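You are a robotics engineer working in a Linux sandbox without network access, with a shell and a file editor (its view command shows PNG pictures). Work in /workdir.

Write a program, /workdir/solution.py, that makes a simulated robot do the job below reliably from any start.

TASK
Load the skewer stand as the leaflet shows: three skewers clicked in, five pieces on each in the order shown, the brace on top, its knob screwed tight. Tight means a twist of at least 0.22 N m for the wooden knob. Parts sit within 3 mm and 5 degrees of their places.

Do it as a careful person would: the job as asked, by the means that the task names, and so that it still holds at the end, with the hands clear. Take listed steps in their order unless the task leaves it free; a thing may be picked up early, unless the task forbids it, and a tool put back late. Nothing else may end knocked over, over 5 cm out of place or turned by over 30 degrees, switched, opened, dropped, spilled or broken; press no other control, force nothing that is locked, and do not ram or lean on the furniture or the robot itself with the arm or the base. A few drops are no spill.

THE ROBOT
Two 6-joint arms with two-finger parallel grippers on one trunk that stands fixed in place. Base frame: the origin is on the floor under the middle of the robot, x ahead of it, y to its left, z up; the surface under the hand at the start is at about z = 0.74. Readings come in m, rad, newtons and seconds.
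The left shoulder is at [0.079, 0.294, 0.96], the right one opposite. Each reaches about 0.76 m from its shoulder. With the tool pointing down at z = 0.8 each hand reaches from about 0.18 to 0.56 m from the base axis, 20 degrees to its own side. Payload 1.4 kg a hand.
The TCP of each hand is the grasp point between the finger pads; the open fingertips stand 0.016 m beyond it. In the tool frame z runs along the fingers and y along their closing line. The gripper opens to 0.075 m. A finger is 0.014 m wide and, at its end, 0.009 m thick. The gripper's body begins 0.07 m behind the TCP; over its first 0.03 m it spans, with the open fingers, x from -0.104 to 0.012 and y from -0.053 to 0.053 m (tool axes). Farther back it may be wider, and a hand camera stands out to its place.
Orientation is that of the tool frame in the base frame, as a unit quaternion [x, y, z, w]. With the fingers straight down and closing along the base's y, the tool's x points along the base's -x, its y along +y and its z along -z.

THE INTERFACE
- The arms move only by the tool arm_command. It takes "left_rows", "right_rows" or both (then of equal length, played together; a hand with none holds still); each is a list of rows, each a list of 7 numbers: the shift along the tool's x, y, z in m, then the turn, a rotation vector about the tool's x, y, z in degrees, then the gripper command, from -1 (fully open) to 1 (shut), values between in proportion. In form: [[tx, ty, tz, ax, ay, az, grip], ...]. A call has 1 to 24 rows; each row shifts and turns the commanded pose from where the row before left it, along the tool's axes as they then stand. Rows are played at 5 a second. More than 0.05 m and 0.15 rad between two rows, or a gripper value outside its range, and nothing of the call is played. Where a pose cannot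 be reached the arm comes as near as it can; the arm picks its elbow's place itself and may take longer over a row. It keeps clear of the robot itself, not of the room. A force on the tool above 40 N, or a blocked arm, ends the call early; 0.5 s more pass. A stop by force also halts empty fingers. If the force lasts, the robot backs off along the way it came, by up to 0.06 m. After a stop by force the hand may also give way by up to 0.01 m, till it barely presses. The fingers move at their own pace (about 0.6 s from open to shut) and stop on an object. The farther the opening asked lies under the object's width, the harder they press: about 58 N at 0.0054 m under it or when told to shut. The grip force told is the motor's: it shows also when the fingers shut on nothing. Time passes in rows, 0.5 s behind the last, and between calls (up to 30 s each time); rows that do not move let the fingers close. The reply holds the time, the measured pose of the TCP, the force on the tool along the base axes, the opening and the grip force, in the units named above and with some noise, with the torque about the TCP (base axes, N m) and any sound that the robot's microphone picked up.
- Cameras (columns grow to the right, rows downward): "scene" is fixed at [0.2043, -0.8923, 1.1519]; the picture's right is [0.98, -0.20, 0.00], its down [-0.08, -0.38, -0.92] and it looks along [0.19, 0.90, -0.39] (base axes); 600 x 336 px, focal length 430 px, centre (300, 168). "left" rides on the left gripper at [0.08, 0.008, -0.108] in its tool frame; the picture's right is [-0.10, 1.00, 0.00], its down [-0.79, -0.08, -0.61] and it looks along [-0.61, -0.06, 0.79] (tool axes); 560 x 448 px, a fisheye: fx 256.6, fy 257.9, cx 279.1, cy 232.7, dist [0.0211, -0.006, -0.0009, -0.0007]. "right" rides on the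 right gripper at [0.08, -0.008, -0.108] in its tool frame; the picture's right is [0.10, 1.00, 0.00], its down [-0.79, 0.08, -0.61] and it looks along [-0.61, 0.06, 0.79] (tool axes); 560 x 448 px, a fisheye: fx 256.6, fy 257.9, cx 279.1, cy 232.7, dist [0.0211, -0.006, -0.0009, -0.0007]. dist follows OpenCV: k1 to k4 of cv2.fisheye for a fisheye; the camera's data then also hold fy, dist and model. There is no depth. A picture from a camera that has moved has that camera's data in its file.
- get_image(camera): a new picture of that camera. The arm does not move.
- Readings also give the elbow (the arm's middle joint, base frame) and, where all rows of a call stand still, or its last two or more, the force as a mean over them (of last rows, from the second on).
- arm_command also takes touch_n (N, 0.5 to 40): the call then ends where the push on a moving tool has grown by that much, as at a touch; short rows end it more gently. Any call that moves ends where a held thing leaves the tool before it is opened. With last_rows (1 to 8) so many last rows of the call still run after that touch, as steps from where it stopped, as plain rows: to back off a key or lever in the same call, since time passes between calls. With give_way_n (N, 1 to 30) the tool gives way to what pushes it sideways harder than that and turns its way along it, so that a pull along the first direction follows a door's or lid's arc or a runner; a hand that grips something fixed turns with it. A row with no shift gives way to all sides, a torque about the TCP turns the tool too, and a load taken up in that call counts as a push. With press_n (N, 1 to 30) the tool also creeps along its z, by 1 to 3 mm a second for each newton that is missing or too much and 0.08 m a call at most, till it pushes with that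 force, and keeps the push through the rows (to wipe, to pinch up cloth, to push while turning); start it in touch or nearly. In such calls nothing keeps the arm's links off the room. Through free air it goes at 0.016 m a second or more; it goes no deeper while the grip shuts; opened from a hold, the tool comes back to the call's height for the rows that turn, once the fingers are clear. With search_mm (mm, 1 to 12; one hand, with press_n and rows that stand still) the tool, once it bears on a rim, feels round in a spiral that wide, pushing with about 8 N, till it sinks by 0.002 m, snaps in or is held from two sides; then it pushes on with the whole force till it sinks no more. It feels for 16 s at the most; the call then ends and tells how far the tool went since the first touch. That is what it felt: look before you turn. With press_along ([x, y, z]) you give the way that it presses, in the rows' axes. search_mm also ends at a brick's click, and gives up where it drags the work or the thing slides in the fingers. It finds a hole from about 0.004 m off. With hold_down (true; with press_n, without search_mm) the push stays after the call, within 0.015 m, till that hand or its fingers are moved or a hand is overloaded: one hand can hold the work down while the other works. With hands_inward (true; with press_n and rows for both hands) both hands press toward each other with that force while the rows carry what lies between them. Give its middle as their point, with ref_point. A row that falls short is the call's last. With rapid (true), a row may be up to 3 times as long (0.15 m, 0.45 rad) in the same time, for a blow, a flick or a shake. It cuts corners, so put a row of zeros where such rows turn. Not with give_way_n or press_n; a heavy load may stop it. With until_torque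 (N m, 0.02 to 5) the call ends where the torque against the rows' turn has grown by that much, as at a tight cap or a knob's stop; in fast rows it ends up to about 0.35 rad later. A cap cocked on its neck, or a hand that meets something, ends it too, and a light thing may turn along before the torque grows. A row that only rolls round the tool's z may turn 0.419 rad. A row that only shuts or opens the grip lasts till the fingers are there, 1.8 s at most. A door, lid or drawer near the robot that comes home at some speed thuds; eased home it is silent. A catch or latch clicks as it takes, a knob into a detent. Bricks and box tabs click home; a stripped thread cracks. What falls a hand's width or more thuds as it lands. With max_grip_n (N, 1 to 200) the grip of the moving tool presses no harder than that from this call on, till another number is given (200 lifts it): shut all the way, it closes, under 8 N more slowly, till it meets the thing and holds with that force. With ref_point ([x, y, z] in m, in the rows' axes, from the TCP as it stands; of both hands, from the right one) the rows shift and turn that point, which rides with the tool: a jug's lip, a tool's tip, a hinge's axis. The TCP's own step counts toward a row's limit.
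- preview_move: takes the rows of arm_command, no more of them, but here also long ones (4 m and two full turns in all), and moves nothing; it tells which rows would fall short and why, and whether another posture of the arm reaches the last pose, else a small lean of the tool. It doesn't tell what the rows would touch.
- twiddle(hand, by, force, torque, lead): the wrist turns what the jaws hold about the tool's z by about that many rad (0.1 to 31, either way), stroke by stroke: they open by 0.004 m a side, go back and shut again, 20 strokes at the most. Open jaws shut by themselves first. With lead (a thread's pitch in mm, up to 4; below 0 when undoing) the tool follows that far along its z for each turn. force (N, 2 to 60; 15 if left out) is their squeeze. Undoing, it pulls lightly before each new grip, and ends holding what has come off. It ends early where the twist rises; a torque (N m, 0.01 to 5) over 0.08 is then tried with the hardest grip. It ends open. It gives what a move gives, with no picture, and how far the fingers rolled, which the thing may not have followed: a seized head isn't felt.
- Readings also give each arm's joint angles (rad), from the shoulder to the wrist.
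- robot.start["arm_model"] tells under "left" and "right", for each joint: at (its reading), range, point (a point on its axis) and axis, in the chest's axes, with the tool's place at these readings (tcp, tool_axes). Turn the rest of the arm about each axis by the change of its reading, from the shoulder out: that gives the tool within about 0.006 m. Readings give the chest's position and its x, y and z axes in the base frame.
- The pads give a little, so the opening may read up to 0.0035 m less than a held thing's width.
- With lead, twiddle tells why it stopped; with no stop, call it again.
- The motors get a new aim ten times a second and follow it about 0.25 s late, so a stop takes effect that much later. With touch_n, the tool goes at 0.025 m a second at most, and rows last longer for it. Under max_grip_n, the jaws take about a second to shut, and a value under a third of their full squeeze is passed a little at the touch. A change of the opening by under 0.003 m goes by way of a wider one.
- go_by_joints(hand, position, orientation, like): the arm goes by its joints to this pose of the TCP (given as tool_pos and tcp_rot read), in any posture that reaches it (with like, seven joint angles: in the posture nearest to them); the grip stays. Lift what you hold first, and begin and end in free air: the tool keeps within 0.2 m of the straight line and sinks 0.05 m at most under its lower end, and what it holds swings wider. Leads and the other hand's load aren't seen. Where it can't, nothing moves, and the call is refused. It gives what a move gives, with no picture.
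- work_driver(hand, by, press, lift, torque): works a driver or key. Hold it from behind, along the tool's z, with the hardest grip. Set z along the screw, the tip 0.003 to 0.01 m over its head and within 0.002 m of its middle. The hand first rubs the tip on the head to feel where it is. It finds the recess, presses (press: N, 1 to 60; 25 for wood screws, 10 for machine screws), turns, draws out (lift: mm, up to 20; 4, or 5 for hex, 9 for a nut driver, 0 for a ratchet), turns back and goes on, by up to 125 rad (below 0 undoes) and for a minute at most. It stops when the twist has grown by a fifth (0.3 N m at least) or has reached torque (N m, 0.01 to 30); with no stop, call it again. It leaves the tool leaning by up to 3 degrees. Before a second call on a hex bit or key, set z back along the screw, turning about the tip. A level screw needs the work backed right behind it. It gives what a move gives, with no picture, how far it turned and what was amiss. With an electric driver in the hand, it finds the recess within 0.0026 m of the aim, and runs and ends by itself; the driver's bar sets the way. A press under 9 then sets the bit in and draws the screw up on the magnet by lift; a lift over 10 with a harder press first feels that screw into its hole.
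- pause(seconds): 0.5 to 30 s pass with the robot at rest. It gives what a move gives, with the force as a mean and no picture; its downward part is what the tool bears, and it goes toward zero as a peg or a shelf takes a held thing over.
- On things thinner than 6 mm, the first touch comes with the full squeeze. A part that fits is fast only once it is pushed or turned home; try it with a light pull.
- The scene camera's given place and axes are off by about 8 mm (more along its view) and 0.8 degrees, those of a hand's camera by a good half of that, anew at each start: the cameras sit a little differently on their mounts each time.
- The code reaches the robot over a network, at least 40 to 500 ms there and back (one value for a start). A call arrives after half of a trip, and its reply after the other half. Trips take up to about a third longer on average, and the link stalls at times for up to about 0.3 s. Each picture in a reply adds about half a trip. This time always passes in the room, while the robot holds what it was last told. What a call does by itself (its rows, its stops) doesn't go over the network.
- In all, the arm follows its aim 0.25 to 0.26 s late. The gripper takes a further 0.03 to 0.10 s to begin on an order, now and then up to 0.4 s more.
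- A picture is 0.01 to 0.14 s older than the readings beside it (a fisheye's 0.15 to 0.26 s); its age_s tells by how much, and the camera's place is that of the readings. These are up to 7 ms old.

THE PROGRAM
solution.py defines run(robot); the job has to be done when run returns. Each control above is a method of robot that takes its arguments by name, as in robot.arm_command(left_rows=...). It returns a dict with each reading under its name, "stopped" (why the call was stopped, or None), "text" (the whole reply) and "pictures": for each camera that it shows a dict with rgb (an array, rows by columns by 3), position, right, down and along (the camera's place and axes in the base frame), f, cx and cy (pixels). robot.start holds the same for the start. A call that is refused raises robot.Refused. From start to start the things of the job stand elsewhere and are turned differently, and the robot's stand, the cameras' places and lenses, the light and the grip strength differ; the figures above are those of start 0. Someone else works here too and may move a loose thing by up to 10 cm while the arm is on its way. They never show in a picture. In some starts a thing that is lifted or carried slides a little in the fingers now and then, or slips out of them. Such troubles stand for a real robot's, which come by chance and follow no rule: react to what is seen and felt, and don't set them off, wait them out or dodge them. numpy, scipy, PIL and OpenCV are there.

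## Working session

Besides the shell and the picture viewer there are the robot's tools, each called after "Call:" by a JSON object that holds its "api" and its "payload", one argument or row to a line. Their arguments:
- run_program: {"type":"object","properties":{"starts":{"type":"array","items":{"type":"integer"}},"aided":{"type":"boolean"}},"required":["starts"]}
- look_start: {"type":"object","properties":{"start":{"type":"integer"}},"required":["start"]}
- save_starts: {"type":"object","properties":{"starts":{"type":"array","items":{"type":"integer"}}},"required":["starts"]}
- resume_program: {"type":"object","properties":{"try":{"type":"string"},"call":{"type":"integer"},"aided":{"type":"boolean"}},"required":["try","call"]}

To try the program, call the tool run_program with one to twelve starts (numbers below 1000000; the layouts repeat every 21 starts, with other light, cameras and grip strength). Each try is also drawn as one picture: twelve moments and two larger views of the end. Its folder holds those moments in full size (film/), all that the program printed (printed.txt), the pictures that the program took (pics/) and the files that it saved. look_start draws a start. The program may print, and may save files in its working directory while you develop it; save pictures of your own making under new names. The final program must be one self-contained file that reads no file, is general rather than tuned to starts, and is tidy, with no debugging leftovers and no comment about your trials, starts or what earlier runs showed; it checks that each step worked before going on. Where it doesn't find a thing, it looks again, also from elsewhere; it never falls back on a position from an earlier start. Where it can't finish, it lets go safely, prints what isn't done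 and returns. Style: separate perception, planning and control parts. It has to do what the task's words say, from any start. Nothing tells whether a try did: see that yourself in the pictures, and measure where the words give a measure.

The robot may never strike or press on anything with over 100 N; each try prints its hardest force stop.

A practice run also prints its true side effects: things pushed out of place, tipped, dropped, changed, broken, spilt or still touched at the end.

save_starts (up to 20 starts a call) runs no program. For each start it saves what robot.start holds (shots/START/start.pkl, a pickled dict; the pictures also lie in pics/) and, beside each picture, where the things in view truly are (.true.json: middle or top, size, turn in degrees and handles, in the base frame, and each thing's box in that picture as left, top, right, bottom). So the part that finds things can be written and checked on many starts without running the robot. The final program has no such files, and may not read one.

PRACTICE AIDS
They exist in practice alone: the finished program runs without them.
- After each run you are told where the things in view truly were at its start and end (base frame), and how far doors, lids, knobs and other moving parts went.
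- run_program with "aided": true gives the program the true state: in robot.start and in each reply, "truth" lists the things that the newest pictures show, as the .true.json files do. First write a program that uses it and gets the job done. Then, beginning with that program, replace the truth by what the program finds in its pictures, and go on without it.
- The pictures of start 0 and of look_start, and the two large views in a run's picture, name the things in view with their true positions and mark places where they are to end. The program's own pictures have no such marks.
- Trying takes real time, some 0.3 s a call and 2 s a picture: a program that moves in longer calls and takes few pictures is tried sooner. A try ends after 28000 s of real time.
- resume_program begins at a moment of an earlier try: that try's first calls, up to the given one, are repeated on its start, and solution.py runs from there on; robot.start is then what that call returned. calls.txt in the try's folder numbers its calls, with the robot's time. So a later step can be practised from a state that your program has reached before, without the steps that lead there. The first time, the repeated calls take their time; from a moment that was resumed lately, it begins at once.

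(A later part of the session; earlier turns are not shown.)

```bash
cd /workdir/dev; cat m5_plan.py
```

```text
# ======================================================================================
# Planning
# ======================================================================================

HOVER = 50 * MM
LIFT = 30 * MM
OVERHEAD = 22 * MM
LEAD_IN = 5 * MM
LEAST = 1.5 * MM

# The angles between the fingers and a thing's axis in the holds.
TILTS = np.array([-40, -30, -20, -10, 0, 10, 18, 25, 32, 38, 44, 48, 52, 57, 64]) * DEG
CROSSWISE = np.array([-77, -64, -52, 77, 90]) * DEG

# The tilts (degrees) at which things may be let go on the table so that they come to rest at the first of them.
UPRIGHT = {**{kind: (0, 12, 24) for kind in PIECES}, BRACE: (0,), KNOB: (0, 8, 15)}
LYING = {**{kind: (90,) for kind in PIECES}, KNOB: (70, 85, 100), SKEWER: (87, 65, 45)}


def hand_spheres(gap):
    """Spheres (x, y, z, radius) in the tool frame that enclose the fingers, the gripper and its camera."""
    rows = [(11.5, 4.5, -2.5, 2.5, 2), (5, 4.5, -15, 2.5, 3), (-2, 5, -27, 2, 4), (-16, 7, -40, 0, 4),
            (-31, 9, -58, -2, 5), (-47, 12, -72, -5, 5), (-60, 13, -88, -5, 5)]
    fingers = [(x, side * (gap / 2 / MM + r), z, r)
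               for z, r, *span in rows for x in np.linspace(*span) for side in (-1, 1)]
    body = [(x, y, -82, 12) for x in np.linspace(-92, 0, 6) for y in np.linspace(-41, 41, 6)]
    back = [(x, y, -105, 20) for x in (-80, -44, -8) for y in (-30, 0, 30)] + [(-44, 0, -140, 40)]
    camera = [(87, 0, -117, 26), (55, 0, -118, 18), (25, 0, -115, 18)]
    return np.array(fingers + body + back + camera) * MM


def carried_spheres(kind, held):
    return np.c_[held.points(kind.pucks[:, :3]), np.hypot(*kind.pucks[:, 3:].T)]


def upright_pucks(kind, pose):
    """Upright cylinders (x, y, z, radius, half height) that enclose a thing at pose."""
    radius, half = kind.pucks[:, 3:].T
    rise, lean = abs(pose.axis[2]), norm(pose.axis[:2])
    return np.c_[pose.points(kind.pucks[:, :3]), np.hypot(radius, half * lean), half * rise + radius * lean]


class Obstacles:
    """What the arm has to keep clear of: the table and the boards, what stands on them, and the room beyond the table's ends."""

    def __init__(self, scene, without=()):
        stand = np.array([(0, 0, 91, 5, 91), (0, 0, 152, 10, 3)] + [(*at[:2] / MM, 13, 10.5, 13) for at in SOCKETS]) * MM
        pucks = [np.c_[scene.stand.points(stand[:, :3]), stand[:, 3:]]]
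        pucks += [upright_pucks(thing.kind, thing.pose) for thing in scene.loose if thing not in without]
        pucks += [upright_pucks(thing.kind, scene.stand @ thing.pose) for thing in scene.fitted]
        self.pucks, self.tray, self.tried = np.vstack(pucks), scene.stand.p, scene.tried
        self.boards = [(pose, np.r_[np.array(BOARD_SIZES[name]) * MM / 2 + 4 * MM, BOARD]) for name, pose in scene.boards.items()]
        slope = about(1, -55 * DEG)
        self.boxes = [(Pose([0, 0, 0.4]), (0.165, 0.42, 0.4)), (Pose([0, 0, 1.0]), (0.11, 0.2, 0.4)),
                      (scene.leaflet @ Pose(slope @ [0.15, 0, -0.05], slope), (0.15, 0.215, 0.05)),
                      (scene.boards["wood"] @ HOLDER, np.r_[HOLDER_SIZE, 22] * MM / 2)]
        self.boxes += [(scene.table @ Pose([0, end * (TABLE_SIZE[1] * MM / 2 + 0.33), 0]), (1, 0.3, 1)) for end in (-1, 1)]
        if not scene.brace_on_peg():
            self.boxes.append((scene.boards["wood"] @ PEG, (0.012, 0.012, 0.02)))

    @staticmethod
    def _from_boxes(boxes, points):
        outside = np.array([abs((points - pose.p) @ pose.R) - half for pose, half in boxes])
        return (norm(np.maximum(outside, 0)) + np.minimum(outside.max(-1), 0)).min(0)

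    def gaps(self, centres, radii):
        """For each set of spheres, its least distance from the floor and from everything else."""
        x, y, z = np.moveaxis(centres, -1, 0).astype(np.float32)
        radius, height = np.hypot(x - self.tray[0], y - self.tray[1]), z - TABLE
        floor = np.minimum(height - TRAY * (radius < 0.104), self._from_boxes(self.boards, centres))
        rim = np.hypot(radius - 0.104, np.maximum(height - 0.0145, 0)) - 0.004
        rest = np.minimum(rim, self._from_boxes(self.boxes, centres))
        low, high = centres.reshape(-1, 3).min(0) - 0.09, centres.reshape(-1, 3).max(0) + 0.09
        extent = self.pucks[:, [3, 3, 4]]
        near = np.all((self.pucks[:, :3] + extent > low) & (self.pucks[:, :3] - extent < high), 1)
        for px, py, pz, radius, half in self.pucks[near].astype(np.float32):
            out, over = np.sqrt((x - px) ** 2 + (y - py) ** 2) - radius, abs(z - pz) - half
            rest = np.minimum(rest, np.where((out > 0) & (over > 0), np.sqrt(out ** 2 + over ** 2), np.maximum(out, over)))
        return (floor - radii).min(-1), (rest - radii).min(-1)

    def arm_gaps(self, kin, q, spheres):
        centres = np.concatenate([kin.true_pose(q).points(spheres[:, :3]), kin.forearm(q)], -2)
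        return self.gaps(centres, np.r_[spheres[:, 3], [0.042] * 4])


def via_postures(kin, ends):
    """Postures that a route may pass through: the ends, lifted and drawn in, and a scatter between them."""
    tools = kin.true_pose(ends)
    inward = unit((kin.base - tools.p) * [1, 1, 0])
    shifts = np.array([rise * UP + back * inward for rise in (0.02, 0.05, 0.1, 0.16, 0.23) for back in (0, 0.05, 0.12)])
    lifted, room = kin.readings_for(tools[None].shifted(shifts))
    chance = np.random.default_rng(0)
    blend = np.clip(chance.uniform(-0.3, 1.3, (250, 1)), 0, 1)
    scatter = chance.normal([0, -0.2, -0.1, 0, 0, 0], [0.2, 0.25, 0.3, 0.3, 0.1, 0.1], (250, 6))
    scatter += ends[0] + blend * (ends[1] - ends[0])
    usable = (kin.inverse(kin.forward(scatter))[1] > 0.1) & (kin.forward(scatter).axis[:, 2] < -0.2)
    return np.vstack([ends, lifted[room > 0.05], scatter[usable]])


def route(kin, start, goal, obstacles, spheres, margin):
    """Postures by which the arm gets from start to goal, or None.

    Away from the ends it keeps the margin, and twice that over the floor, where something unseen may lie.
    """
    ends = np.array([start, goal])
    tight, places = np.array(obstacles.arm_gaps(kin, ends, spheres)) - 2 * MM, kin.true_pose(ends).p
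    margins, from_body = np.array([[2 * margin], [margin]]), min(*kin.body_gap(ends), 8 * MM) - 2 * MM

    def free(q):
        away = norm(kin.true_pose(q).p[:, None] - places)
        least = np.minimum((tight[:, None] + 9 * margin * away).min(-1), margins)
        return np.all(obstacles.arm_gaps(kin, q, spheres) > least, 0) & (kin.body_gap(q) > from_body)

    nodes = via_postures(kin, ends)
    nodes = nodes[free(nodes) | (np.arange(len(nodes)) < 2)]
    points = kin.true_pose(nodes).p
    lengths = 0.05 + norm(points[:, None] - points) + 0.1 * abs(nodes[:, None] - nodes).max(-1)
    checked = set()
    for _ in range(250):
        before = dijkstra(lengths, indices=1, return_predecessors=True)[1]
        way = [0]
        while way[-1] > 1 or len(way) == 1:
            way.append(before[way[-1]])
        if way[-1] < 0:
            break
        for a, b in zip(way, way[1:]):
            if (a, b) not in checked and not free(np.linspace(nodes[a], nodes[b], int(lengths[a, b] / 0.015))).all():
                lengths[a, b] = lengths[b, a] = np.inf
                break
            checked.add((a, b))
        else:
            return nodes[way[1:]]
    return None


def strain(kin, obstacles, stops, spheres, least=LEAST):
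    """What it costs to pass through tool poses (the last array dimension); infinite where it can't be done."""
    q, room = kin.readings_for(stops)
    room = room.min(-1)
    cost = np.full(room.shape, np.inf)
    within = (room > 0.04 + 10 * least) & (stops.axis[..., 0, 2] < -0.2)
    if within.any():
        floor, rest = (gap.min(-1) for gap in obstacles.arm_gaps(kin, q[within], spheres))
        cost[within] = np.where(np.minimum(floor, rest) > least, 0, np.inf) + (
            ramp(room[within], 0.4, 0.05) ** 2 + 1.5 * kin.stretch(q[within]).max(-1) ** 2
            + 0.3 * ramp(floor, 0.008, 0) + 3 * ramp(rest, 0.012, 0) ** 2
            + 0.05 * np.sum((q[within][:, 0, 4:] - Kinematics.SQUARE[4:]) ** 2, -1))
    return cost


def holds(kind, makeshift=False):
    """Tool poses in a thing's own frame that grip it, and a cost for each.

    Makeshift holds, crosswise or with the very fingertips, only serve to move a piece to a better place on the table.
    """
    sectors = np.arange(0, 120, 15) * DEG if kind is BRACE else [0.0]
    tilts, shorts = (np.r_[TILTS, CROSSWISE], [0, 7 * MM]) if makeshift and kind in PIECES else (TILTS, [0.0])
    tilt, tip, azimuth, short = (a.ravel() for a in np.meshgrid(tilts, kind.tips, sectors, shorts))
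    R = leaning(azimuth, tilt)
    height = tip + 6 * MM * np.cos(tilt) + 7 * MM * abs(np.sin(tilt))
    hold = backed_off(Pose(height[:, None] * UP - R @ ANCHOR, R), short[:, None])
    cost = (tilt / (50 * DEG)) ** 2 + 2 * ramp(abs(tilt), 50 * DEG, 64 * DEG) + 20 * (tip - kind.tips.min())
    if kind is KNOB:
        from_below = Pose(-3 * MM * UP, about(0, np.pi)) @ hold
        return Pose(np.vstack([hold.p, from_below.p]), np.vstack([hold.R, from_below.R])), np.tile(cost, 2)
    if kind in PIECES:
        covered = kind.height / 2 - tip - short * np.cos(tilt)
        cost = np.where(np.isin(tilt, CROSSWISE), 0.5 + np.cos(tilt), cost) + 2 * (short > 0)
        return hold[covered > 5 * MM], (cost + 2 * ramp(covered, 11.5 * MM, 6.5 * MM))[covered > 5 * MM]
    return hold, cost


def squared(kind, held, gap):
    """A thing's pose in the tool frame once the jaws have centred it and, as far as their gap tells, laid it square."""
    gripped = held.inverse().point(ANCHOR) * UP
    R = turn_onto(held.axis, held.axis * [1, 0, 1]) @ held.R
    if kind in PIECES and kind.symmetry:
        turns = np.arange(-45, 46, 3) * DEG
        spans = np.ptp((R @ about(2, turns))[:, 1] @ kind.body.T, axis=1)
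        R = R @ about(2, turns[(abs(spans - MM - gap) + 0.003 * abs(turns)).argmin()])
    return Pose(held.point(gripped) * [1, 0, 1] - R @ gripped, R)


def backed_off(tool, distance):
    return tool.shifted(-distance * tool.axis)


def grasping(kin, obstacles, kind, grasps, least=LEAST):
    """What it costs to come in along the fingers, to grip and to lift; more for a grasp that has failed again and again."""
    stops = backed_off(grasps[..., None], np.array([0, 0.4, 1, 0])[:, None] * HOVER)
    tries = sum((norm(grasps.p - tried.p) < 0.02) & (np.sum(grasps.R * tried.R, (-1, -2)) > 2.85) for tried in obstacles.tried)
    return 1.5 * np.maximum(tries - 1, 0) + strain(kin, obstacles, stops.shifted(np.outer([0, 0, 0, LIFT], UP)),
                                                   hand_spheres(kind.opening), least)


def picking(kin, obstacles, thing, hold):
    """For each hold, the best tool pose that takes the thing so, and its cost."""
    grasps = (thing.pose @ thing.kind.sides)[None] @ hold[:, None]
    costs = grasping(kin, obstacles, thing.kind, grasps) + thing.kind.skews
    return grasps[np.arange(len(costs)), costs.argmin(1)], costs.min(1)


# Where a thing is to go. ways holds its poses, by alternative and by stop on the way down, and costs what
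# it costs to let go there. On the stand, seat is its last pose in the stand's frame and mouth the height
# at which its foot meets its mate; on the table both are None.
Goal = collections.namedtuple("Goal", "ways costs seat mouth")


def placing(kin, obstacles, kind, hold, goal, least=LEAST):
    """For each hold, the thing's first and last pose on its best way to the goal, and the cost."""
    stops = goal.ways[None] @ hold[:, None, None]
    costs = strain(kin, obstacles, stops[..., None], hand_spheres(kind.opening), least)
    costs = np.maximum.accumulate(costs, -1) + goal.costs
    way, stop = np.unravel_index(costs.reshape(len(costs), -1).argmin(1), costs.shape[1:])
    return goal.ways[way, 0], goal.ways[way, stop], costs.min((1, 2))


def stand_goal(scene, kind, at, mouth, rises, turns=0.0):
    """The goal with its seat at a point of the stand; the thing may be let go at the given rises above it."""
    entry = mouth - at[2] - kind.foot[2]
    stops = Pose(np.outer([entry + OVERHEAD, entry - LEAD_IN, *rises], UP), about(2, np.asarray(turns)))
    ways = (scene.stand @ Pose(at) @ spins(kind.symmetry * (kind is BRACE)))[:, None] @ stops[None]
    return Goal(ways, np.r_[np.inf, np.inf, 15 * np.array(rises)], Pose(at), mouth)


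def open_goals(scene, kind):
    """The places on the stand at which a thing of the kind is still wanted."""
    goals, tip = [], COLLAR_TOP + SKEWER_LENGTH
    for at in scene.seats(kind):
        if kind in PIECES:
            threaded = tip - at[2] - kind.height / 2 - 8 * MM
            goals.append(stand_goal(scene, kind, at, tip, np.linspace(threaded, max(threaded - 0.06, 4 * MM), 5)))
        elif kind is KNOB:
            goal = stand_goal(scene, kind, at, STUD_TOP, [7.5 * MM] * 3, np.array([0, 0, -30, -60, -90]) * DEG)
            goals.append(goal._replace(costs=np.r_[[np.inf] * 4, 0]))
        else:
            goals.append(stand_goal(scene, kind, at, STUD_TOP if kind is BRACE else SOCKET_TOP, [0]))
    return goals


def lowest(kind, R):
    """The height of a thing's lowest point over its origin, in the attitudes R."""
    return (R[..., 2, :] @ np.vstack([kind.body, kind.foot]).T).min(-1)


def table_goals(scene, kind, without=(), lying=False):
    """Free places where a thing can be set down, the roomiest first."""
    tilts = np.array((LYING if lying else UPRIGHT)[kind]) * DEG
    attitudes = (spins(0).R[:, None] @ about(1, np.union1d(tilts, -tilts))).reshape(-1, 3, 3)
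    costs = 3 * abs(angle_between(attitudes[..., 2], UP) - tilts[0])[:, None] + [np.inf, 0]
    middle = (kind.body[:, 2].max() + kind.body[:, 2].min()) / 2 * UP
    origins = -(attitudes @ middle) * [1, 1, 0] - np.outer(lowest(kind, attitudes), UP)
    obstacles, reach, spots = Obstacles(scene, without), norm(kind.body - middle).max(), []
    for x, y in itertools.product(np.arange(0.22 + reach, 0.58, 0.035), np.arange(-0.53 + reach, 0.4, 0.035)):
        at = np.array([x, y, TABLE])
        at[2], distance = scene.levels(at)[-1], norm((at - scene.stand.p)[:2])
        room = obstacles.gaps(np.array([[at + 0.015 * UP]]), reach)[1][0]
        level = abs(scene.over_edge(at)) > min(reach, 0.03) + 0.005 and scene.off_table(at) < -reach - 0.045
        if level and room > 0.012 and distance > 0.11:
            spots.append((min(room, 0.06) - 0.2 * distance, at))
    places = []
    for _, at in sorted(spots, key=lambda spot: -spot[0]):
        places += [at] * all(norm(at - other) > 0.06 for other in places)
    return [Goal(Pose(at + origins, attitudes)[:, None].shifted(np.outer([LIFT, 0], UP)), costs, None, None)
            for at in places[:20]]


def rested(kind, pose):
    """How a thing comes to rest that is let go on the table at pose."""
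    tilt = LYING[kind][0] * DEG if kind in LYING and angle_between(pose.axis, UP) > 35 * DEG else 0.0
    R = turn_onto(pose.axis, np.cos(tilt) * UP + np.sin(tilt) * unit(pose.axis * [1, 1, 0])) @ pose.R
    return Pose(pose.p + (lowest(kind, pose.R) - lowest(kind, R)) * UP, R)


# One hand takes thing with the tool at grasp, that is by hold, and lets go of it at the pose end of goal.
Transfer = collections.namedtuple("Transfer", "cost side thing grasp hold goal end")


def transfers(kins, scene, things, goals, without=()):
    """For each pair of a thing and the index of a goal, the cheapest transfer, where there is any."""
    kind, found = things[0].kind, {}
    hold, awkward = holds(kind, makeshift=goals[0].seat is None)
    for side, kin in kins.items():
        picks = [picking(kin, Obstacles(scene, [thing, *without]), thing, hold) for thing in things]
        usable = np.flatnonzero(np.any([np.isfinite(cost) for _, cost in picks], 0))
        for index, goal in enumerate(goals if len(usable) else ()):
            gone = things if len(things) == 1 else []
            _, ends, place = placing(kin, Obstacles(scene, [*gone, *without]), kind, hold[usable], goal)
            for thing, (grasps, pick) in zip(things, picks):
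                total = (awkward + pick)[usable] + place
                best = total.argmin()
                if total[best] < found.get((thing, index), [np.inf])[0]:
                    found[thing, index] = Transfer(total[best], side, thing, grasps[usable[best]], hold[usable[best]],
                                                   goal, ends[best])
    return found


def cheapest(options):
    return min(filter(None, options), key=lambda option: option.cost, default=None)


def direct_transfer(kins, scene, things, goals):
    """The first step of the cheapest way to bring things to goals, each with one hand and one grip, or None."""
    found = transfers(kins, scene, things, goals)
    slots = [*range(len(goals)), *[None] * (len(things) - len(goals))]
    plans = [[found[pair] for pair in zip(things, order) if pair in found] for order in set(itertools.permutations(slots))]
    return cheapest(min(plans, key=lambda plan: sum(step.cost - 20 for step in plan)))


def detour(kins, scene, thing, goals):
    """The cheapest transfer to a place on the table from which the thing can go on to one of the goals, or None.

    A knob has to stand upright before it goes on. One on its head is turned over in two goes, by way of its side.
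    """
    kind, best = thing.kind, None
    upturned, lying = kind is KNOB and thing.pose.axis[2] < -0.5, kind in LYING and abs(thing.pose.axis[2]) < 0.5
    upright = [] if kind is SKEWER else table_goals(scene, kind, [thing])
    places = upright * (not upturned) + (table_goals(scene, kind, [thing], lying=True) if upturned or lying else [])
    firsts = transfers(kins, scene, [thing], places).values() if places else []
    for first in sorted(firsts, key=lambda first: first.cost):
        if best and best.cost < first.cost + 1:
            break
        put = Thing(kind, rested(kind, first.end))
        unready = kind is KNOB and put.pose.axis[2] < 0.9
        onward = cheapest(transfers(kins, scene, [put], upright[:5] if unready else goals, [thing]).values())
        if onward:
            best = cheapest([best, first._replace(cost=first.cost + onward.cost + 2 * (unready and not upturned))])
    return best


def clearing(kins, scene, thing):
    """A transfer that takes away the nearest piece or the knob that hinders the taking of a thing, or None."""
    near = sorted((other for other in scene.loose if other is not thing and other.kind.skin),
                  key=lambda other: norm(other.pose.p - thing.pose.p))[:4]

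    def ways(gone):
        return sum(np.isfinite(picking(kin, Obstacles(scene, [thing, *gone]), thing, holds(thing.kind)[0])[1]).sum()
                   for kin in kins.values())

    for other in sorted(near, key=lambda other: -ways([other])):
        if ways(near) > ways([]):
            away = cheapest(transfers(kins, scene, [other], table_goals(scene, other.kind)[:8]).values())
            if away:
                return away
    return None


def next_transfer(kins, scene, kind):
    """What to move next so that a thing of the kind gets to the stand, or None."""
    things, goals = scene.of_kind(kind), open_goals(scene, kind)
    best = direct_transfer(kins, scene, things, goals) if things else None
    if best:
        failures = sum(norm(tried.p - best.grasp.p) < 0.025 for tried in scene.tried)
        best = best._replace(cost=best.cost + max(failures - 1, 0) + 10 * (kind is KNOB and best.thing.pose.axis[2] < 0.9))
    if best is None or best.cost > 4.5:
        detours = [detour(kins, scene, thing, goals) for thing in ([best.thing] if best else things)]
        best = cheapest([best and best._replace(cost=best.cost - 1), *detours])
    return best or cheapest(clearing(kins, scene, thing) for thing in things)


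def straying(kins, at):
    """How far a place for the stand lies outside the zone in which both hands work well on it."""
    return max(0.275 - at[0], at[0] - 0.5, *(norm((at - kin.base)[:2]) - 0.585 for kin in kins.values()))


def tray_passes(scene, end):
    """Whether the stand's tray has a free way to the pose end, and bare table there."""
    rim = scene.stand.toward(end, np.linspace(0, 1, 9)).points(0.1 * heading(np.arange(48) * np.pi / 24) + 0.012 * UP)
    floor, rest = Obstacles(scene.with_stand_at(end.shifted([-9, 0, 0]))).gaps(rim, 0.008)
    return scene.off_table(end.p) < -0.12 and floor[-1] > 3 * MM and rest.min() > min(rest[0] - MM, 6 * MM)


def stand_transfer(kins, scene, end):
    """The cheapest transfer that carries the stand by its stud to the pose end, or None."""
    hold, awkward = holds(STUD)
    usable = np.split(np.arange(len(awkward)), 2)[not scene.lacking(BRACE)]
    hold, options = STUD.twins[None] @ hold[usable][:, None], []
    stops = scene.stand.toward(end, [0, 0.5, 1])
    for side, kin in kins.items():
        cost = awkward[usable, None] + sum(grasping(kin, Obstacles(scene.with_stand_at(stops[i])), STUD, stops[i] @ hold)
                                           for i in range(3))
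        best = np.unravel_index(cost.argmin(), cost.shape)
        if np.isfinite(cost[best]):
            options.append(Transfer(cost[best], side, Thing(STUD, scene.stand), scene.stand @ hold[best], hold[best], None, end))
    return cheapest(options)


def homing(kins, free, scene):
    """A transfer by one of the free arms that brings the stand back within good reach, if it has been moved from there."""
    def cost(shift):
        return 4 * max(straying(kins, scene.stand.p + shift) + 0.03, 0) + norm(shift)

    if straying(kins, scene.stand.p) < 0 or not scene.lacking(KNOB):
        return None
    shifts = sorted(np.mgrid[-8:9, -8:9, 0:1].reshape(3, -1).T * 0.015, key=cost)
    ends = (scene.stand.shifted(shift) for shift in shifts if cost(shift) < cost(np.zeros(3)) - 0.05)
    ends = itertools.islice((end for end in ends if tray_passes(scene, end)), 8)
    return next(filter(None, (stand_transfer(free, scene, end) for end in ends)), None)


def best_stroke(kins, scene, knob):
    """The hand, its first pose and the angle of the longest clockwise stroke round the knob, or None."""
    azimuths, best = np.arange(270, -271, -10) * DEG, (0.0, None)
    obstacles, spheres = Obstacles(scene), hand_spheres(KNOB.opening)
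    for (side, kin), tilt in itertools.product(kins.items(), np.arange(0, 31, 5) * DEG):
        R = leaning(azimuths, tilt)
        tools = Pose(knob - 7 * MM * UP - R @ ANCHOR, R)
        usable = np.isfinite(strain(kin, obstacles, tools[:, None].shifted(np.outer([0, -0.008, 0.02], UP)), spheres))
        edges = np.flatnonzero(np.diff(np.r_[0, usable, 0])).reshape(-1, 2)
        for first, after in edges:
            spare = max(0, after - first - 20) // 2
            angle = azimuths[first + spare] - azimuths[after - 1 - spare]
            if angle - 2 * tilt > best[0]:
                best = (angle - 2 * tilt, (side, tools[first + spare], angle))
    return best[1]
```

```bash
cd /workdir/dev; cat m6_arm.py
```

```text
# ======================================================================================
# Control
# ======================================================================================

class Arm:
    """Drives one arm along joint paths, making up for the friction in its joints.

    The joints' commanded angles can't be read: aim is an estimate of them, and doubt its variance.
    """

    DEAD_BAND = np.array([5, 11, 11, 7, 7, 6]) * 1e-3
    WIDEST = 0.075

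    def __init__(self, robot, side, readings):
        self.robot, self.side, self.readings = robot, side, readings
        self.kin = Kinematics(readings["arm_model"][side], np.array(readings["chest position"], float))
        self.aim, self.doubt = self.q, np.full(6, 0.005 ** 2)
        self.opening = self.WIDEST
        self.heard = ""

    def read(self, name):
        return np.array(self.readings[f"{self.side}_{name}"], float)

    @property
    def q(self):
        return self.read("joint angles")[self.kin.joints]

    @property
    def gap(self):
        return float(self.read("finger_gap"))

    def send(self, steps, **options):
        """Plays steps (shift and turn in the tool's axes) with the present opening; returns why it was stopped, or None."""
        grip, rows = float(np.clip(1 - 2 * self.opening / self.WIDEST, -1, 1)), []
        for shift, spin in np.reshape(steps, (-1, 2, 3)):
            count = 1 + int(max(norm(shift) / 0.049, norm(spin) / 0.148))
            rows += [[*map(float, np.r_[turn(-spin * i / count) @ shift, spin / DEG] / count), grip] for i in range(count)]
        for first in range(0, len(rows), 24):
            reply = self.robot.arm_command(**{self.side + "_rows": rows[first:first + 24]}, **options)
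            self.readings.update(reply)
            self.heard += " ".join(line for line in reply["text"].splitlines() if line.startswith("heard"))
            for line in reply["text"].splitlines():  #DEV
                if not line.startswith(('left_', 'right_', 'chest', 'left j', 'right j', 'clock', 'stops so far', 'taken')): print('    >', self.robot.n, line[:110])  #DEV
            if reply["stopped"] or "out of reach" in reply["text"]:
                return reply["stopped"] or "out of reach"
        return None

    def jaws(self, opening, **options):
        self.opening = opening
        self.send(np.zeros(6), **options)

    def relax(self):
        """Stops pushing."""
        self.follow(self.q[None], touching=True)

    def paced(self, path, stride):
        """The path cut into rows of at most stride, with a gentle start and end."""
        dense = np.vstack([np.linspace(a, b, 20, endpoint=False) for a, b in zip(path, path[1:])] + [path[-1]])
        tool = self.kin.forward(dense)
        swing = norm(turn_vector(np.swapaxes(tool.R[:-1], 1, 2) @ tool.R[1:]))
        bend = abs(np.diff(dense[:, 2])) / np.interp(self.kin.stretch(dense[1:]), [0, 0.25, 1], [0.16, 0.07, 0.025])
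        cost = np.r_[0, np.cumsum(np.max([norm(np.diff(tool.p, axis=0)) / stride, swing / 0.12, bend], 0) + 1e-9)]
        count = int(np.ceil(cost[-1] + 1.2)) if cost[-1] > 0.3 else 1
        pace = np.ones(count)
        pace[0], pace[-1] = 0.5, 0.3
        at = np.cumsum(pace) / pace.sum() * cost[-1]
        return np.stack([np.interp(at, cost, joint) for joint in dense.T], 1)

    def follow(self, goals, touching=False, **options):
        """Takes the joint readings through goals, one a row; returns why it was stopped, or None.

        A joint moves only once its aim leads it by the dead band, so the aims run ahead of the goals.
        A stretched arm strays, so it is checked after fewer rows. A stop leaves the aim at the tool.
        """
        rows = 6 if self.kin.stretch(goals).max() > 0.25 else 22
        for part in np.array_split(goals, -(-len(goals) // rows)):
            at, aims, run = self.q, [self.aim], np.zeros(6)
            lead, short = self.aim - at, abs(part[-1] - at) < 0.02
            for goal in part:
                step = (goal - at) * (abs(goal - at) > 1e-3)
                at, run = at + step, step + run * (np.sign(step) * run >= 0)
                lead = np.sign(run) * np.maximum(0.9 * self.DEAD_BAND, np.sign(run) * lead * short)
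                aims.append(at + lead)
            aimed = self.kin.forward(np.array(aims + aims[-1:]))
            steps = aimed[:-1].inverse() @ aimed[1:]
            stopped = self.send(np.hstack([steps.p, turn_vector(steps.R)]), **options)
            if stopped:
                self.aim, self.doubt = self.q, np.full(6, 0.01 ** 2)
                return stopped
            self.aim = aims[-1]
            if not touching:
                self.correct_aim(lead, abs(run) > 0.03)
        return None

    def correct_aim(self, lead, moved):
        """In free air, a joint that has moved trails its aim by the dead band, and none by much more."""
        surprise = (self.q + lead - self.aim) * moved
        self.doubt = np.maximum(self.doubt + 0.001 ** 2, surprise ** 2 - 0.007 ** 2)
        gain = self.doubt / (self.doubt + 0.004 ** 2) * moved
        limit = 1.3 * self.DEAD_BAND + 0.006
        self.aim, self.doubt = np.clip(self.aim + gain * surprise, self.q - limit, self.q + limit), self.doubt * (1 - gain)


class Hand(Arm):
    """An arm with its camera and its load (a thing with its pose in the tool frame), moved in terms of true poses."""

    def __init__(self, robot, side, readings):
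        super().__init__(robot, side, readings)
        tool = Pose(self.read("tool_pos"), Rotation.from_quat(self.read("tcp_rot")).as_matrix())
        self.mount = tool.inverse() @ camera_pose(readings["pictures"][side])
        self.load = None

    @property
    def tool(self):
        return self.kin.true_pose(self.q)

    @property
    def foot(self):
        """Where the lowest point on the load's axis is."""
        return self.foot_at(self.q)

    def foot_at(self, q):
        return (self.kin.true_pose(q) @ self.load.pose).point(self.load.kind.foot)

    def grips(self, kind):
        return max(kind.width - 5 * MM, 0.4 * kind.width) < self.gap < kind.opening - 8 * MM

    def look(self):
        picture = self.robot.get_image(camera=self.side)["pictures"][self.side]
        return View(picture, self.kin, self.q, self.mount, self.gap)

    def past_the_load(self, view):
        """The view without what the jaws hold."""
        parts = self.load.kind.parts if self.load else []
        return view.without([(view.tool @ self.load.pose).points(1.05 * part.body) for part in parts])

    def spheres(self):
        if self.load is None:
            return hand_spheres(max(self.gap, self.opening))
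        return np.vstack([hand_spheres(self.gap), carried_spheres(self.load.kind, self.load.pose)])

    def through(self, postures, stride=0.04):
        legs = zip([self.q, *postures], postures)
        return self.follow(np.vstack([self.paced(np.array(leg), stride) for leg in legs]))

    def line(self, goal, stride=0.015, **options):
        """Moves the tool straight toward goal, as far as it reaches; returns why it was stopped, or None."""
        fractions = np.linspace(0, 1, 2 + int(norm(goal.p - self.tool.p) / 0.01))[1:]
        path, room = self.kin.readings_for(self.tool.toward(goal, fractions))
        path = path[np.minimum.accumulate(room) > 0.01]
        return self.follow(self.paced(np.vstack([self.q, path]), stride), **options) if len(path) else "out of reach"

    def spin(self, tool, centre, angle, sink=0.0, stride=0.02, **options):
        """Takes the tool from the pose tool round the vertical through centre, sinking by sink on the way."""
        share = np.linspace(0, 1, 3 + int(abs(angle) / 0.15))
        poses = Pose(centre - np.outer(share * sink, UP), about(2, share * angle)) @ tool.shifted(-centre)
        path, room = self.kin.readings_for(poses)
        path = path[np.minimum.accumulate(room) > 0.01]
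        return self.follow(self.paced(path, stride), **options) if len(path) > 1 else "out of reach"

    def nudge(self, point, axes, shift, twist=0.0):
        """Shifts a point of the tool by a little along two axes and twists it, with the wrist alone, which is the most exact."""
        probes = self.kin.true_pose(self.q + np.vstack([np.zeros(6), np.eye(6)[3:] * 1e-4]))
        moved = np.c_[probes.point(point) @ axes[:, :2], turn_vector(probes.R @ probes.R[0].T) @ axes[:, 2]]
        weights = np.array([1, 1, 0.064 if twist else 0.002])
        step = np.linalg.lstsq((moved[1:] - moved[0]).T * 1e4 * weights[:, None], np.r_[shift, twist] * weights, rcond=None)[0]
        self.follow(np.array([self.q + np.r_[0, 0, 0, step / max(1, abs(step).max() / 0.1)]]))

    def short_of(self, grasp):
        """How far the jaws have yet to go to grasp, in its axes."""
        return (grasp.point(ANCHOR) - self.tool.point(ANCHOR)) @ grasp.R

    def centre(self, grasp):
        """Sets the jaws on the line along which they come in to grasp."""
        for tolerance in (1.5 * MM, 2 * MM, 2.5 * MM):
            if norm(self.short_of(grasp)[:2]) > tolerance:
                self.nudge(ANCHOR, grasp.R, self.short_of(grasp)[:2])

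    def close_in(self, grasp):
        """Takes the jaws to grasp, without turning them, or till they touch something."""
        self.line(self.tool.shifted(grasp.R @ self.short_of(grasp)), touch_n=12)

    def dipped(self, height):
        """The posture with the load's foot at height. Where the shoulder alone takes it nearly straight there,
        the other joints are left as they are, since every joint that moves adds to the error."""
        drop, way = self.foot[2] - height, self.foot_at(self.q + np.eye(6)[1] * 0.02) - self.foot
        if norm(way[:2]) < 0.35 * abs(way[2]):
            return self.q - np.eye(6)[1] * 0.02 * drop / way[2]
        return self.kin.readings_for(self.tool.shifted(-drop * UP))[0]

    def dip(self, height, **options):
        return self.follow(np.linspace(self.q, self.dipped(height), 4)[1:], **options)

    def aim_at(self, mouth, tolerance, yaw=None):
        """Sets the load, a little above mouth, so that a dip takes its foot there, turned to yaw if that matters."""
        for _ in range(6):
            if not 2.5 * MM < self.foot[2] - mouth[2] < 16 * MM:
                self.dip(mouth[2] + 7 * MM)
            miss = (mouth - self.foot_at(self.dipped(mouth[2])))[:2]
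            twist = 0.0 if yaw is None else wrap(yaw - bearing((self.tool @ self.load.pose).R[:, 0]), self.load.kind.symmetry)
            print('      aim', miss / MM, 'twist %.1f height %.1f' % (twist / DEG, (self.foot[2] - mouth[2]) / MM))  #DEV
            if norm(miss) < tolerance and abs(twist) < 0.7 * DEG:
                break
            self.nudge(self.load.pose.point(self.load.kind.foot), np.eye(3), miss, twist)

    def lower(self, mouth, depth, force):
        """Lowers the load's foot to depth below mouth, or till it meets the force; returns how deep it got."""
        self.line(self.tool.shifted(mouth - depth * UP - self.foot), touching=True, touch_n=force)
        print('    lowered %.1f of %.1f' % ((mouth[2] - self.foot[2]) / MM, depth / MM), 'off', (self.foot - mouth)[:2] / MM, 'F', self.read('contact_force'), 'gap %.1f' % (self.gap / MM))  #DEV
        return mouth[2] - self.foot[2]

    def wind_up(self, centre, torque):
        """Twists what the jaws hold clockwise by small steps; returns the torque that it bears, up to about torque."""
        resting = self.read("moment")[2]
        for _ in range(12):
            self.spin(self.tool, centre, -0.017, touching=True)
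            print('      twist %.2f' % (self.read("moment")[2] - resting), self.read("moment"), 'az %.1f' % (bearing(self.tool.R[:, 1]) / DEG))  #DEV
            if min(self.read("moment")[2], self.read("moment")[2] - resting) > torque:
                break
        return min(self.read("moment")[2], self.read("moment")[2] - resting)
```

```bash
cd /workdir/dev; cat t90.py; echo ------; cat t91.py; echo ------; cat off.py; echo -----; cat rec.py; echo ----; cat x_drop.py; echo; cat u.py
```

```text
from off import *
import sys,re
# in-hand skewer fits against the logged ones
A=[]
for d in sorted(glob.glob('/workdir/runs/0[34]*_start*')):
    r,s=map(int,re.findall(r'(\d+)_start(\d+)',d)[0])
    if r<37 or not glob.glob(d+'/log_00.pkl'): continue
    log=[e for f in sorted(glob.glob(d+'/log*.pkl'))[:2] for e in pickle.load(open(f,'rb'))]
    for c in tagged(log,'over skewer'):
        if c>len(log)-3 or (s==438 and c>100): continue
        job,h,v=viewat(log,c);f=fit_in_hand(v,h.load);old=v.tool@dec(log[c+1][1]['snap']['hands'][h.side]['load']).pose
        tk=v.tool@h.load.taken
        diff=(f.pose.point(SKEWER.foot)-old.point(SKEWER.foot))/MM;A.append(f.agreement)
        if norm(diff[:2])>0.7 or f.agreement<0.7: print(r,s,c,'hold %.0f'%(np.arcsin(-h.load.taken.R[0,2])/DEG),'agree %.2f'%f.agreement,'diff',diff.round(1),'slide %.0f pivot %.0f'%((f.pose.inverse().point(v.tool.point(ANCHOR))-tk.inverse().point(v.tool.point(ANCHOR)))[2]/MM,angle_between(f.pose.axis,tk.axis)/DEG))
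print(len(A),np.percentile(A,[0,2,5,10,25,50,75]))
------
from off import *
import sys
ims=[];lab=[]
for r,s,calls in eval(sys.argv[1]):
  log=load(r,s)
  for c in calls:
    job,h,v=viewat(log,c);f=fit_in_hand(v,h.load);tk=v.tool@h.load.taken
    v.image=255*(v.image/255)**0.7
    ims.append(draw(v,[(silhouette(v,tk,SKEWER.close_up(v,tk)[0].body)[1],(0,255,255))]+[(silhouette(v,f.pose,p.body)[1],(255,0,0)) for p in SKEWER.close_up(v,f.pose)],(*(v.project(f.pose.p)+v.project(tk.p))/2,42),4));lab.append('%d %d %.2f'%(s,c,f.agreement))
sheet(ims,'a',5,lab)
------
# offline job from a log: job=offline(log, call)
from lib import *
exec(compile(open('/workdir/dev/rec.py').read(),'rec.py','exec'))
class Fake:
    def __init__(s,log): s.start=log[0][2]; s.tag=''
def offline(log,call):
    job=Job(Fake(log));readings=job.hands['left'].readings
    for n,k,r in log[1:call+1]:
        if 'clock' in r: readings.update(r)
    restore(job,log[call+1][1]['snap']);return job
def viewat(log,call):
    """job state just before picture call `call`, and its view"""
    job=offline(log,call-1);n,k,r=log[call];h=job.hands[k['camera']]
    return job,h,View(r['pictures'][k['camera']],h.kin,h.q,h.mount,h.gap)
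def tagged(log,word): return [i for i,(n,k,r) in enumerate(log) if n=='get_image' and k.get('tag','').startswith(word)]
np.set_printoptions(suppress=True,precision=3,linewidth=200)
enc,dec=_enc,_dec
def cached(s):
    import pickle
    d,e=pickle.load(open('/workdir/dev/cache/scene_%d.pkl'%s,'rb'));S=Scene.__new__(Scene);S.__dict__={'tried':[],**_dec(d)};S.__dict__.setdefault('table',on_table([S.stand.p[0]+0.12,-0.035]))
    K,M=setup(load(7,0))
    for k in K: K[k].error=e[k]
    return K,S
def survey_views(log):
    first=min(i for i,(n,k,r) in enumerate(log) if k.get('snap') and k['snap']['scene'])
    job=offline(log,first);V=[]
    for c in [i for i,(n,k,r) in enumerate(log) if n=='get_image' and i<first][-12:]:
        n,k,r=log[c];h=job.hands[k['camera']]
        V.append(View(r['pictures'][k['camera']],h.kin,k['snap']['hands'][k['camera']]['q'],h.mount,0.075))
    return job,V
FULL=[(33,46),(33,211),(33,213),(33,218),(31,46),(31,57),(31,62),(20,44),(20,56),(20,53),(18,0),(18,7)]
def searches(log):
    """lists of picture calls, one for each search"""
    out=[]
    for c in tagged(log,'search'):
        if out and c-out[-1][-1]<8 and not (log[c][1]['camera']=='left' and log[out[-1][-1]][1]['camera']=='right'): out[-1].append(c)
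        else: out.append([c])
    return out
def search_views(log,calls):
    V=[]
    for c in calls:
        job,h,v=viewat(log,c);V.append(h.past_the_load(v))
    for v in V: v.kin=job.kins['left' if v.kin.base[1]>0 else 'right']
    return job,V
def cached_search(r,s,i,log=None):
    log=log or load(r,s);job,V=search_views(log,searches(log)[i])
    P,d=pickle.load(open('/workdir/dev/cache/search_%d_%d_%d.pkl'%(r,s,i),'rb'));job.scene.__dict__.update(dec(d))
    for v,p in zip(V,P): v.pose=Pose(*p)
    return job,V
-----

# ---- development only ----
import pickle, time, glob as _glob, os as _os
KINDS_ = {k.name: k for k in PIECES + [SKEWER, BRACE, KNOB, STUD]}
def _enc(o):
    if isinstance(o, Pose): return ('@pose', o.p.copy(), o.R.copy())
    if isinstance(o, Kind): return ('@kind', o.name)
    if isinstance(o, Thing): return ('@thing', {k: _enc(v) for k, v in o.__dict__.items()})
    if isinstance(o, list): return [_enc(v) for v in o]
    if isinstance(o, dict): return {k: _enc(v) for k, v in o.items()}
    if isinstance(o, np.ndarray): return o.copy()
    return o
def _dec(o):
    if isinstance(o, tuple) and o and isinstance(o[0], str):
        if o[0] == '@pose': return Pose(o[1], o[2])
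        if o[0] == '@kind': return KINDS_[o[1]]
        if o[0] == '@thing':
            t = Thing.__new__(Load if 'taken' in o[1] else Thing); t.__dict__ = _dec(o[1]); return t
    if isinstance(o, list): return [_dec(v) for v in o]
    if isinstance(o, dict): return {k: _dec(v) for k, v in o.items()}
    return o
def snapshot(job):
    return dict(scene=job.scene and _enc(job.scene.__dict__),
                hands={s: _enc({**{k: v for k, v in h.__dict__.items() if k not in ('robot', 'readings', 'kin')}, 'error': h.kin.error, 'q': h.q, 'gap': h.gap}) for s, h in job.hands.items()})
def restore(job, snap):
    job.scene = Scene.__new__(Scene); job.scene.__dict__ = {'tried': [], **_dec(snap['scene'])}; job.scene.__dict__.setdefault('table', on_table([job.scene.boards['wood'].p[0] + 0.125, -0.035]))
    for s, h in job.hands.items():
        d = _dec(snap['hands'][s]); h.kin.error = d.pop('error'); d.pop('q'); d.pop('gap'); h.__dict__.update(d)
class Rec:
    def __init__(s, robot):
        s._r=robot; s.start=robot.start; s.Refused=robot.Refused; s.log=[('start',{},robot.start)]; s.tag=''; s.n=0; s.job=None
    def __getattr__(s,n):
        f=getattr(s._r,n)
        def g(**k):
            s.n+=1
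            snap=s.job and snapshot(s.job)
            r=f(**k); s.log.append((n,dict(k,tag=s.tag,snap=snap),r)); return r
        return g
    def save(s):
        s.log.append(('end',dict(snap=s.job and snapshot(s.job)),{}))
        for i in range(0,len(s.log),70): pickle.dump(s.log[i:i+70],open('log_%02d.pkl'%(i//70),'wb'))
def resumed(robot, folder, call):
    """A job in the state it had after the given call of an earlier try."""
    log=[e for f in sorted(_glob.glob('/workdir/runs/%s/log*.pkl'%folder)) for e in pickle.load(open(f,'rb'))]
    now=robot.start; robot.start=log[0][2]; job=Job(robot); readings=job.hands['left'].readings
    for n,k,r in log[1:call+1]:
        if 'clock' in r: readings.update(r)
    restore(job,log[call+1][1]['snap']); robot.log=log[:call+1]; robot.n=call; robot.job=job
    return job
_follow=Arm.follow
def _logged(self,goals,*p,**o):
    a=(self.q,self.aim-self.q,self.doubt.copy());r=_follow(self,goals,*p,**o)
    self.robot.log[-1][1]['follow']=(self.side,*a,goals,self.q,self.aim-self.q);return r
Arm.follow=_logged
np.set_printoptions(suppress=True,precision=2,linewidth=200)
_run=run
_init=Job.__init__
def _job_init(self,robot):
    _init(self,robot); robot.job=self
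Job.__init__=_job_init
def main(robot): _run(robot)
def run(robot):
    robot=Rec(robot)
    try: main(robot)
    finally: robot.save()
----
def main(robot):
    job=resumed(robot,'018_start7',24);S=job.scene
    for k,where in enumerate(([0.50,-0.30,0.86],[0.47,-0.07,0.80],[0.40,-0.25,0.90])):
        tr=next_transfer(job.kins,S,SKEWER);h=job.hands[tr.side];job.pick(h,tr)
        p=h.tool@h.load.pose
        if k==0: h.line(h.tool.shifted(np.array([-0.02,0.02,0.03])))
        else: job.travel(h,h.kin.readings_for(Pose(where,p.R)@h.load.pose.inverse())[0])
        h.load=None;h.jaws(0.02);robot.pause(seconds=2);robot.tag='dropped';h.look()
    job.search()

import pickle,glob,cv2,numpy as np
def load(n,s=""):
    d=glob.glob('/workdir/runs/%03d_*%s'%(n,'start%s'%s if s!='' else ''))[0]
    return [e for f in sorted(glob.glob(d+'/log*.pkl')) for e in pickle.load(open(f,'rb'))]
def pics(log):
    out=[];st=dict(log[0][2])
    for n,k,r in log[1:]:
        if n=='get_image':
            p=dict(r['pictures'][k['camera']]);p['tag']=k.get('tag');p['side']=k['camera'];p['state']=dict(st);p['truth']=r.get('truth');out.append(p)
        elif 'clock' in r: st.update(r)
    return out
def sheet(ims,name,cols=3,labels=None,scale=1):
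    ims=[np.ascontiguousarray(i[...,::-1]) for i in ims]
    if scale!=1: ims=[cv2.resize(i,None,fx=scale,fy=scale,interpolation=cv2.INTER_CUBIC if scale>1 else cv2.INTER_AREA) for i in ims]
    H=max(i.shape[0] for i in ims);W=max(i.shape[1] for i in ims)
    ims=[cv2.copyMakeBorder(i,0,H-i.shape[0],0,W-i.shape[1],0) for i in ims]
    if labels:
        for i,l in zip(ims,labels): cv2.putText(i,str(l),(3,16),0,0.55,(0,255,255),1,cv2.LINE_AA)
    while len(ims)%cols: ims.append(ims[0]*0)
    cv2.imwrite(f'/workdir/v/{name}.png',np.vstack([np.hstack(ims[i:i+cols]) for i in range(0,len(ims),cols)]))
```

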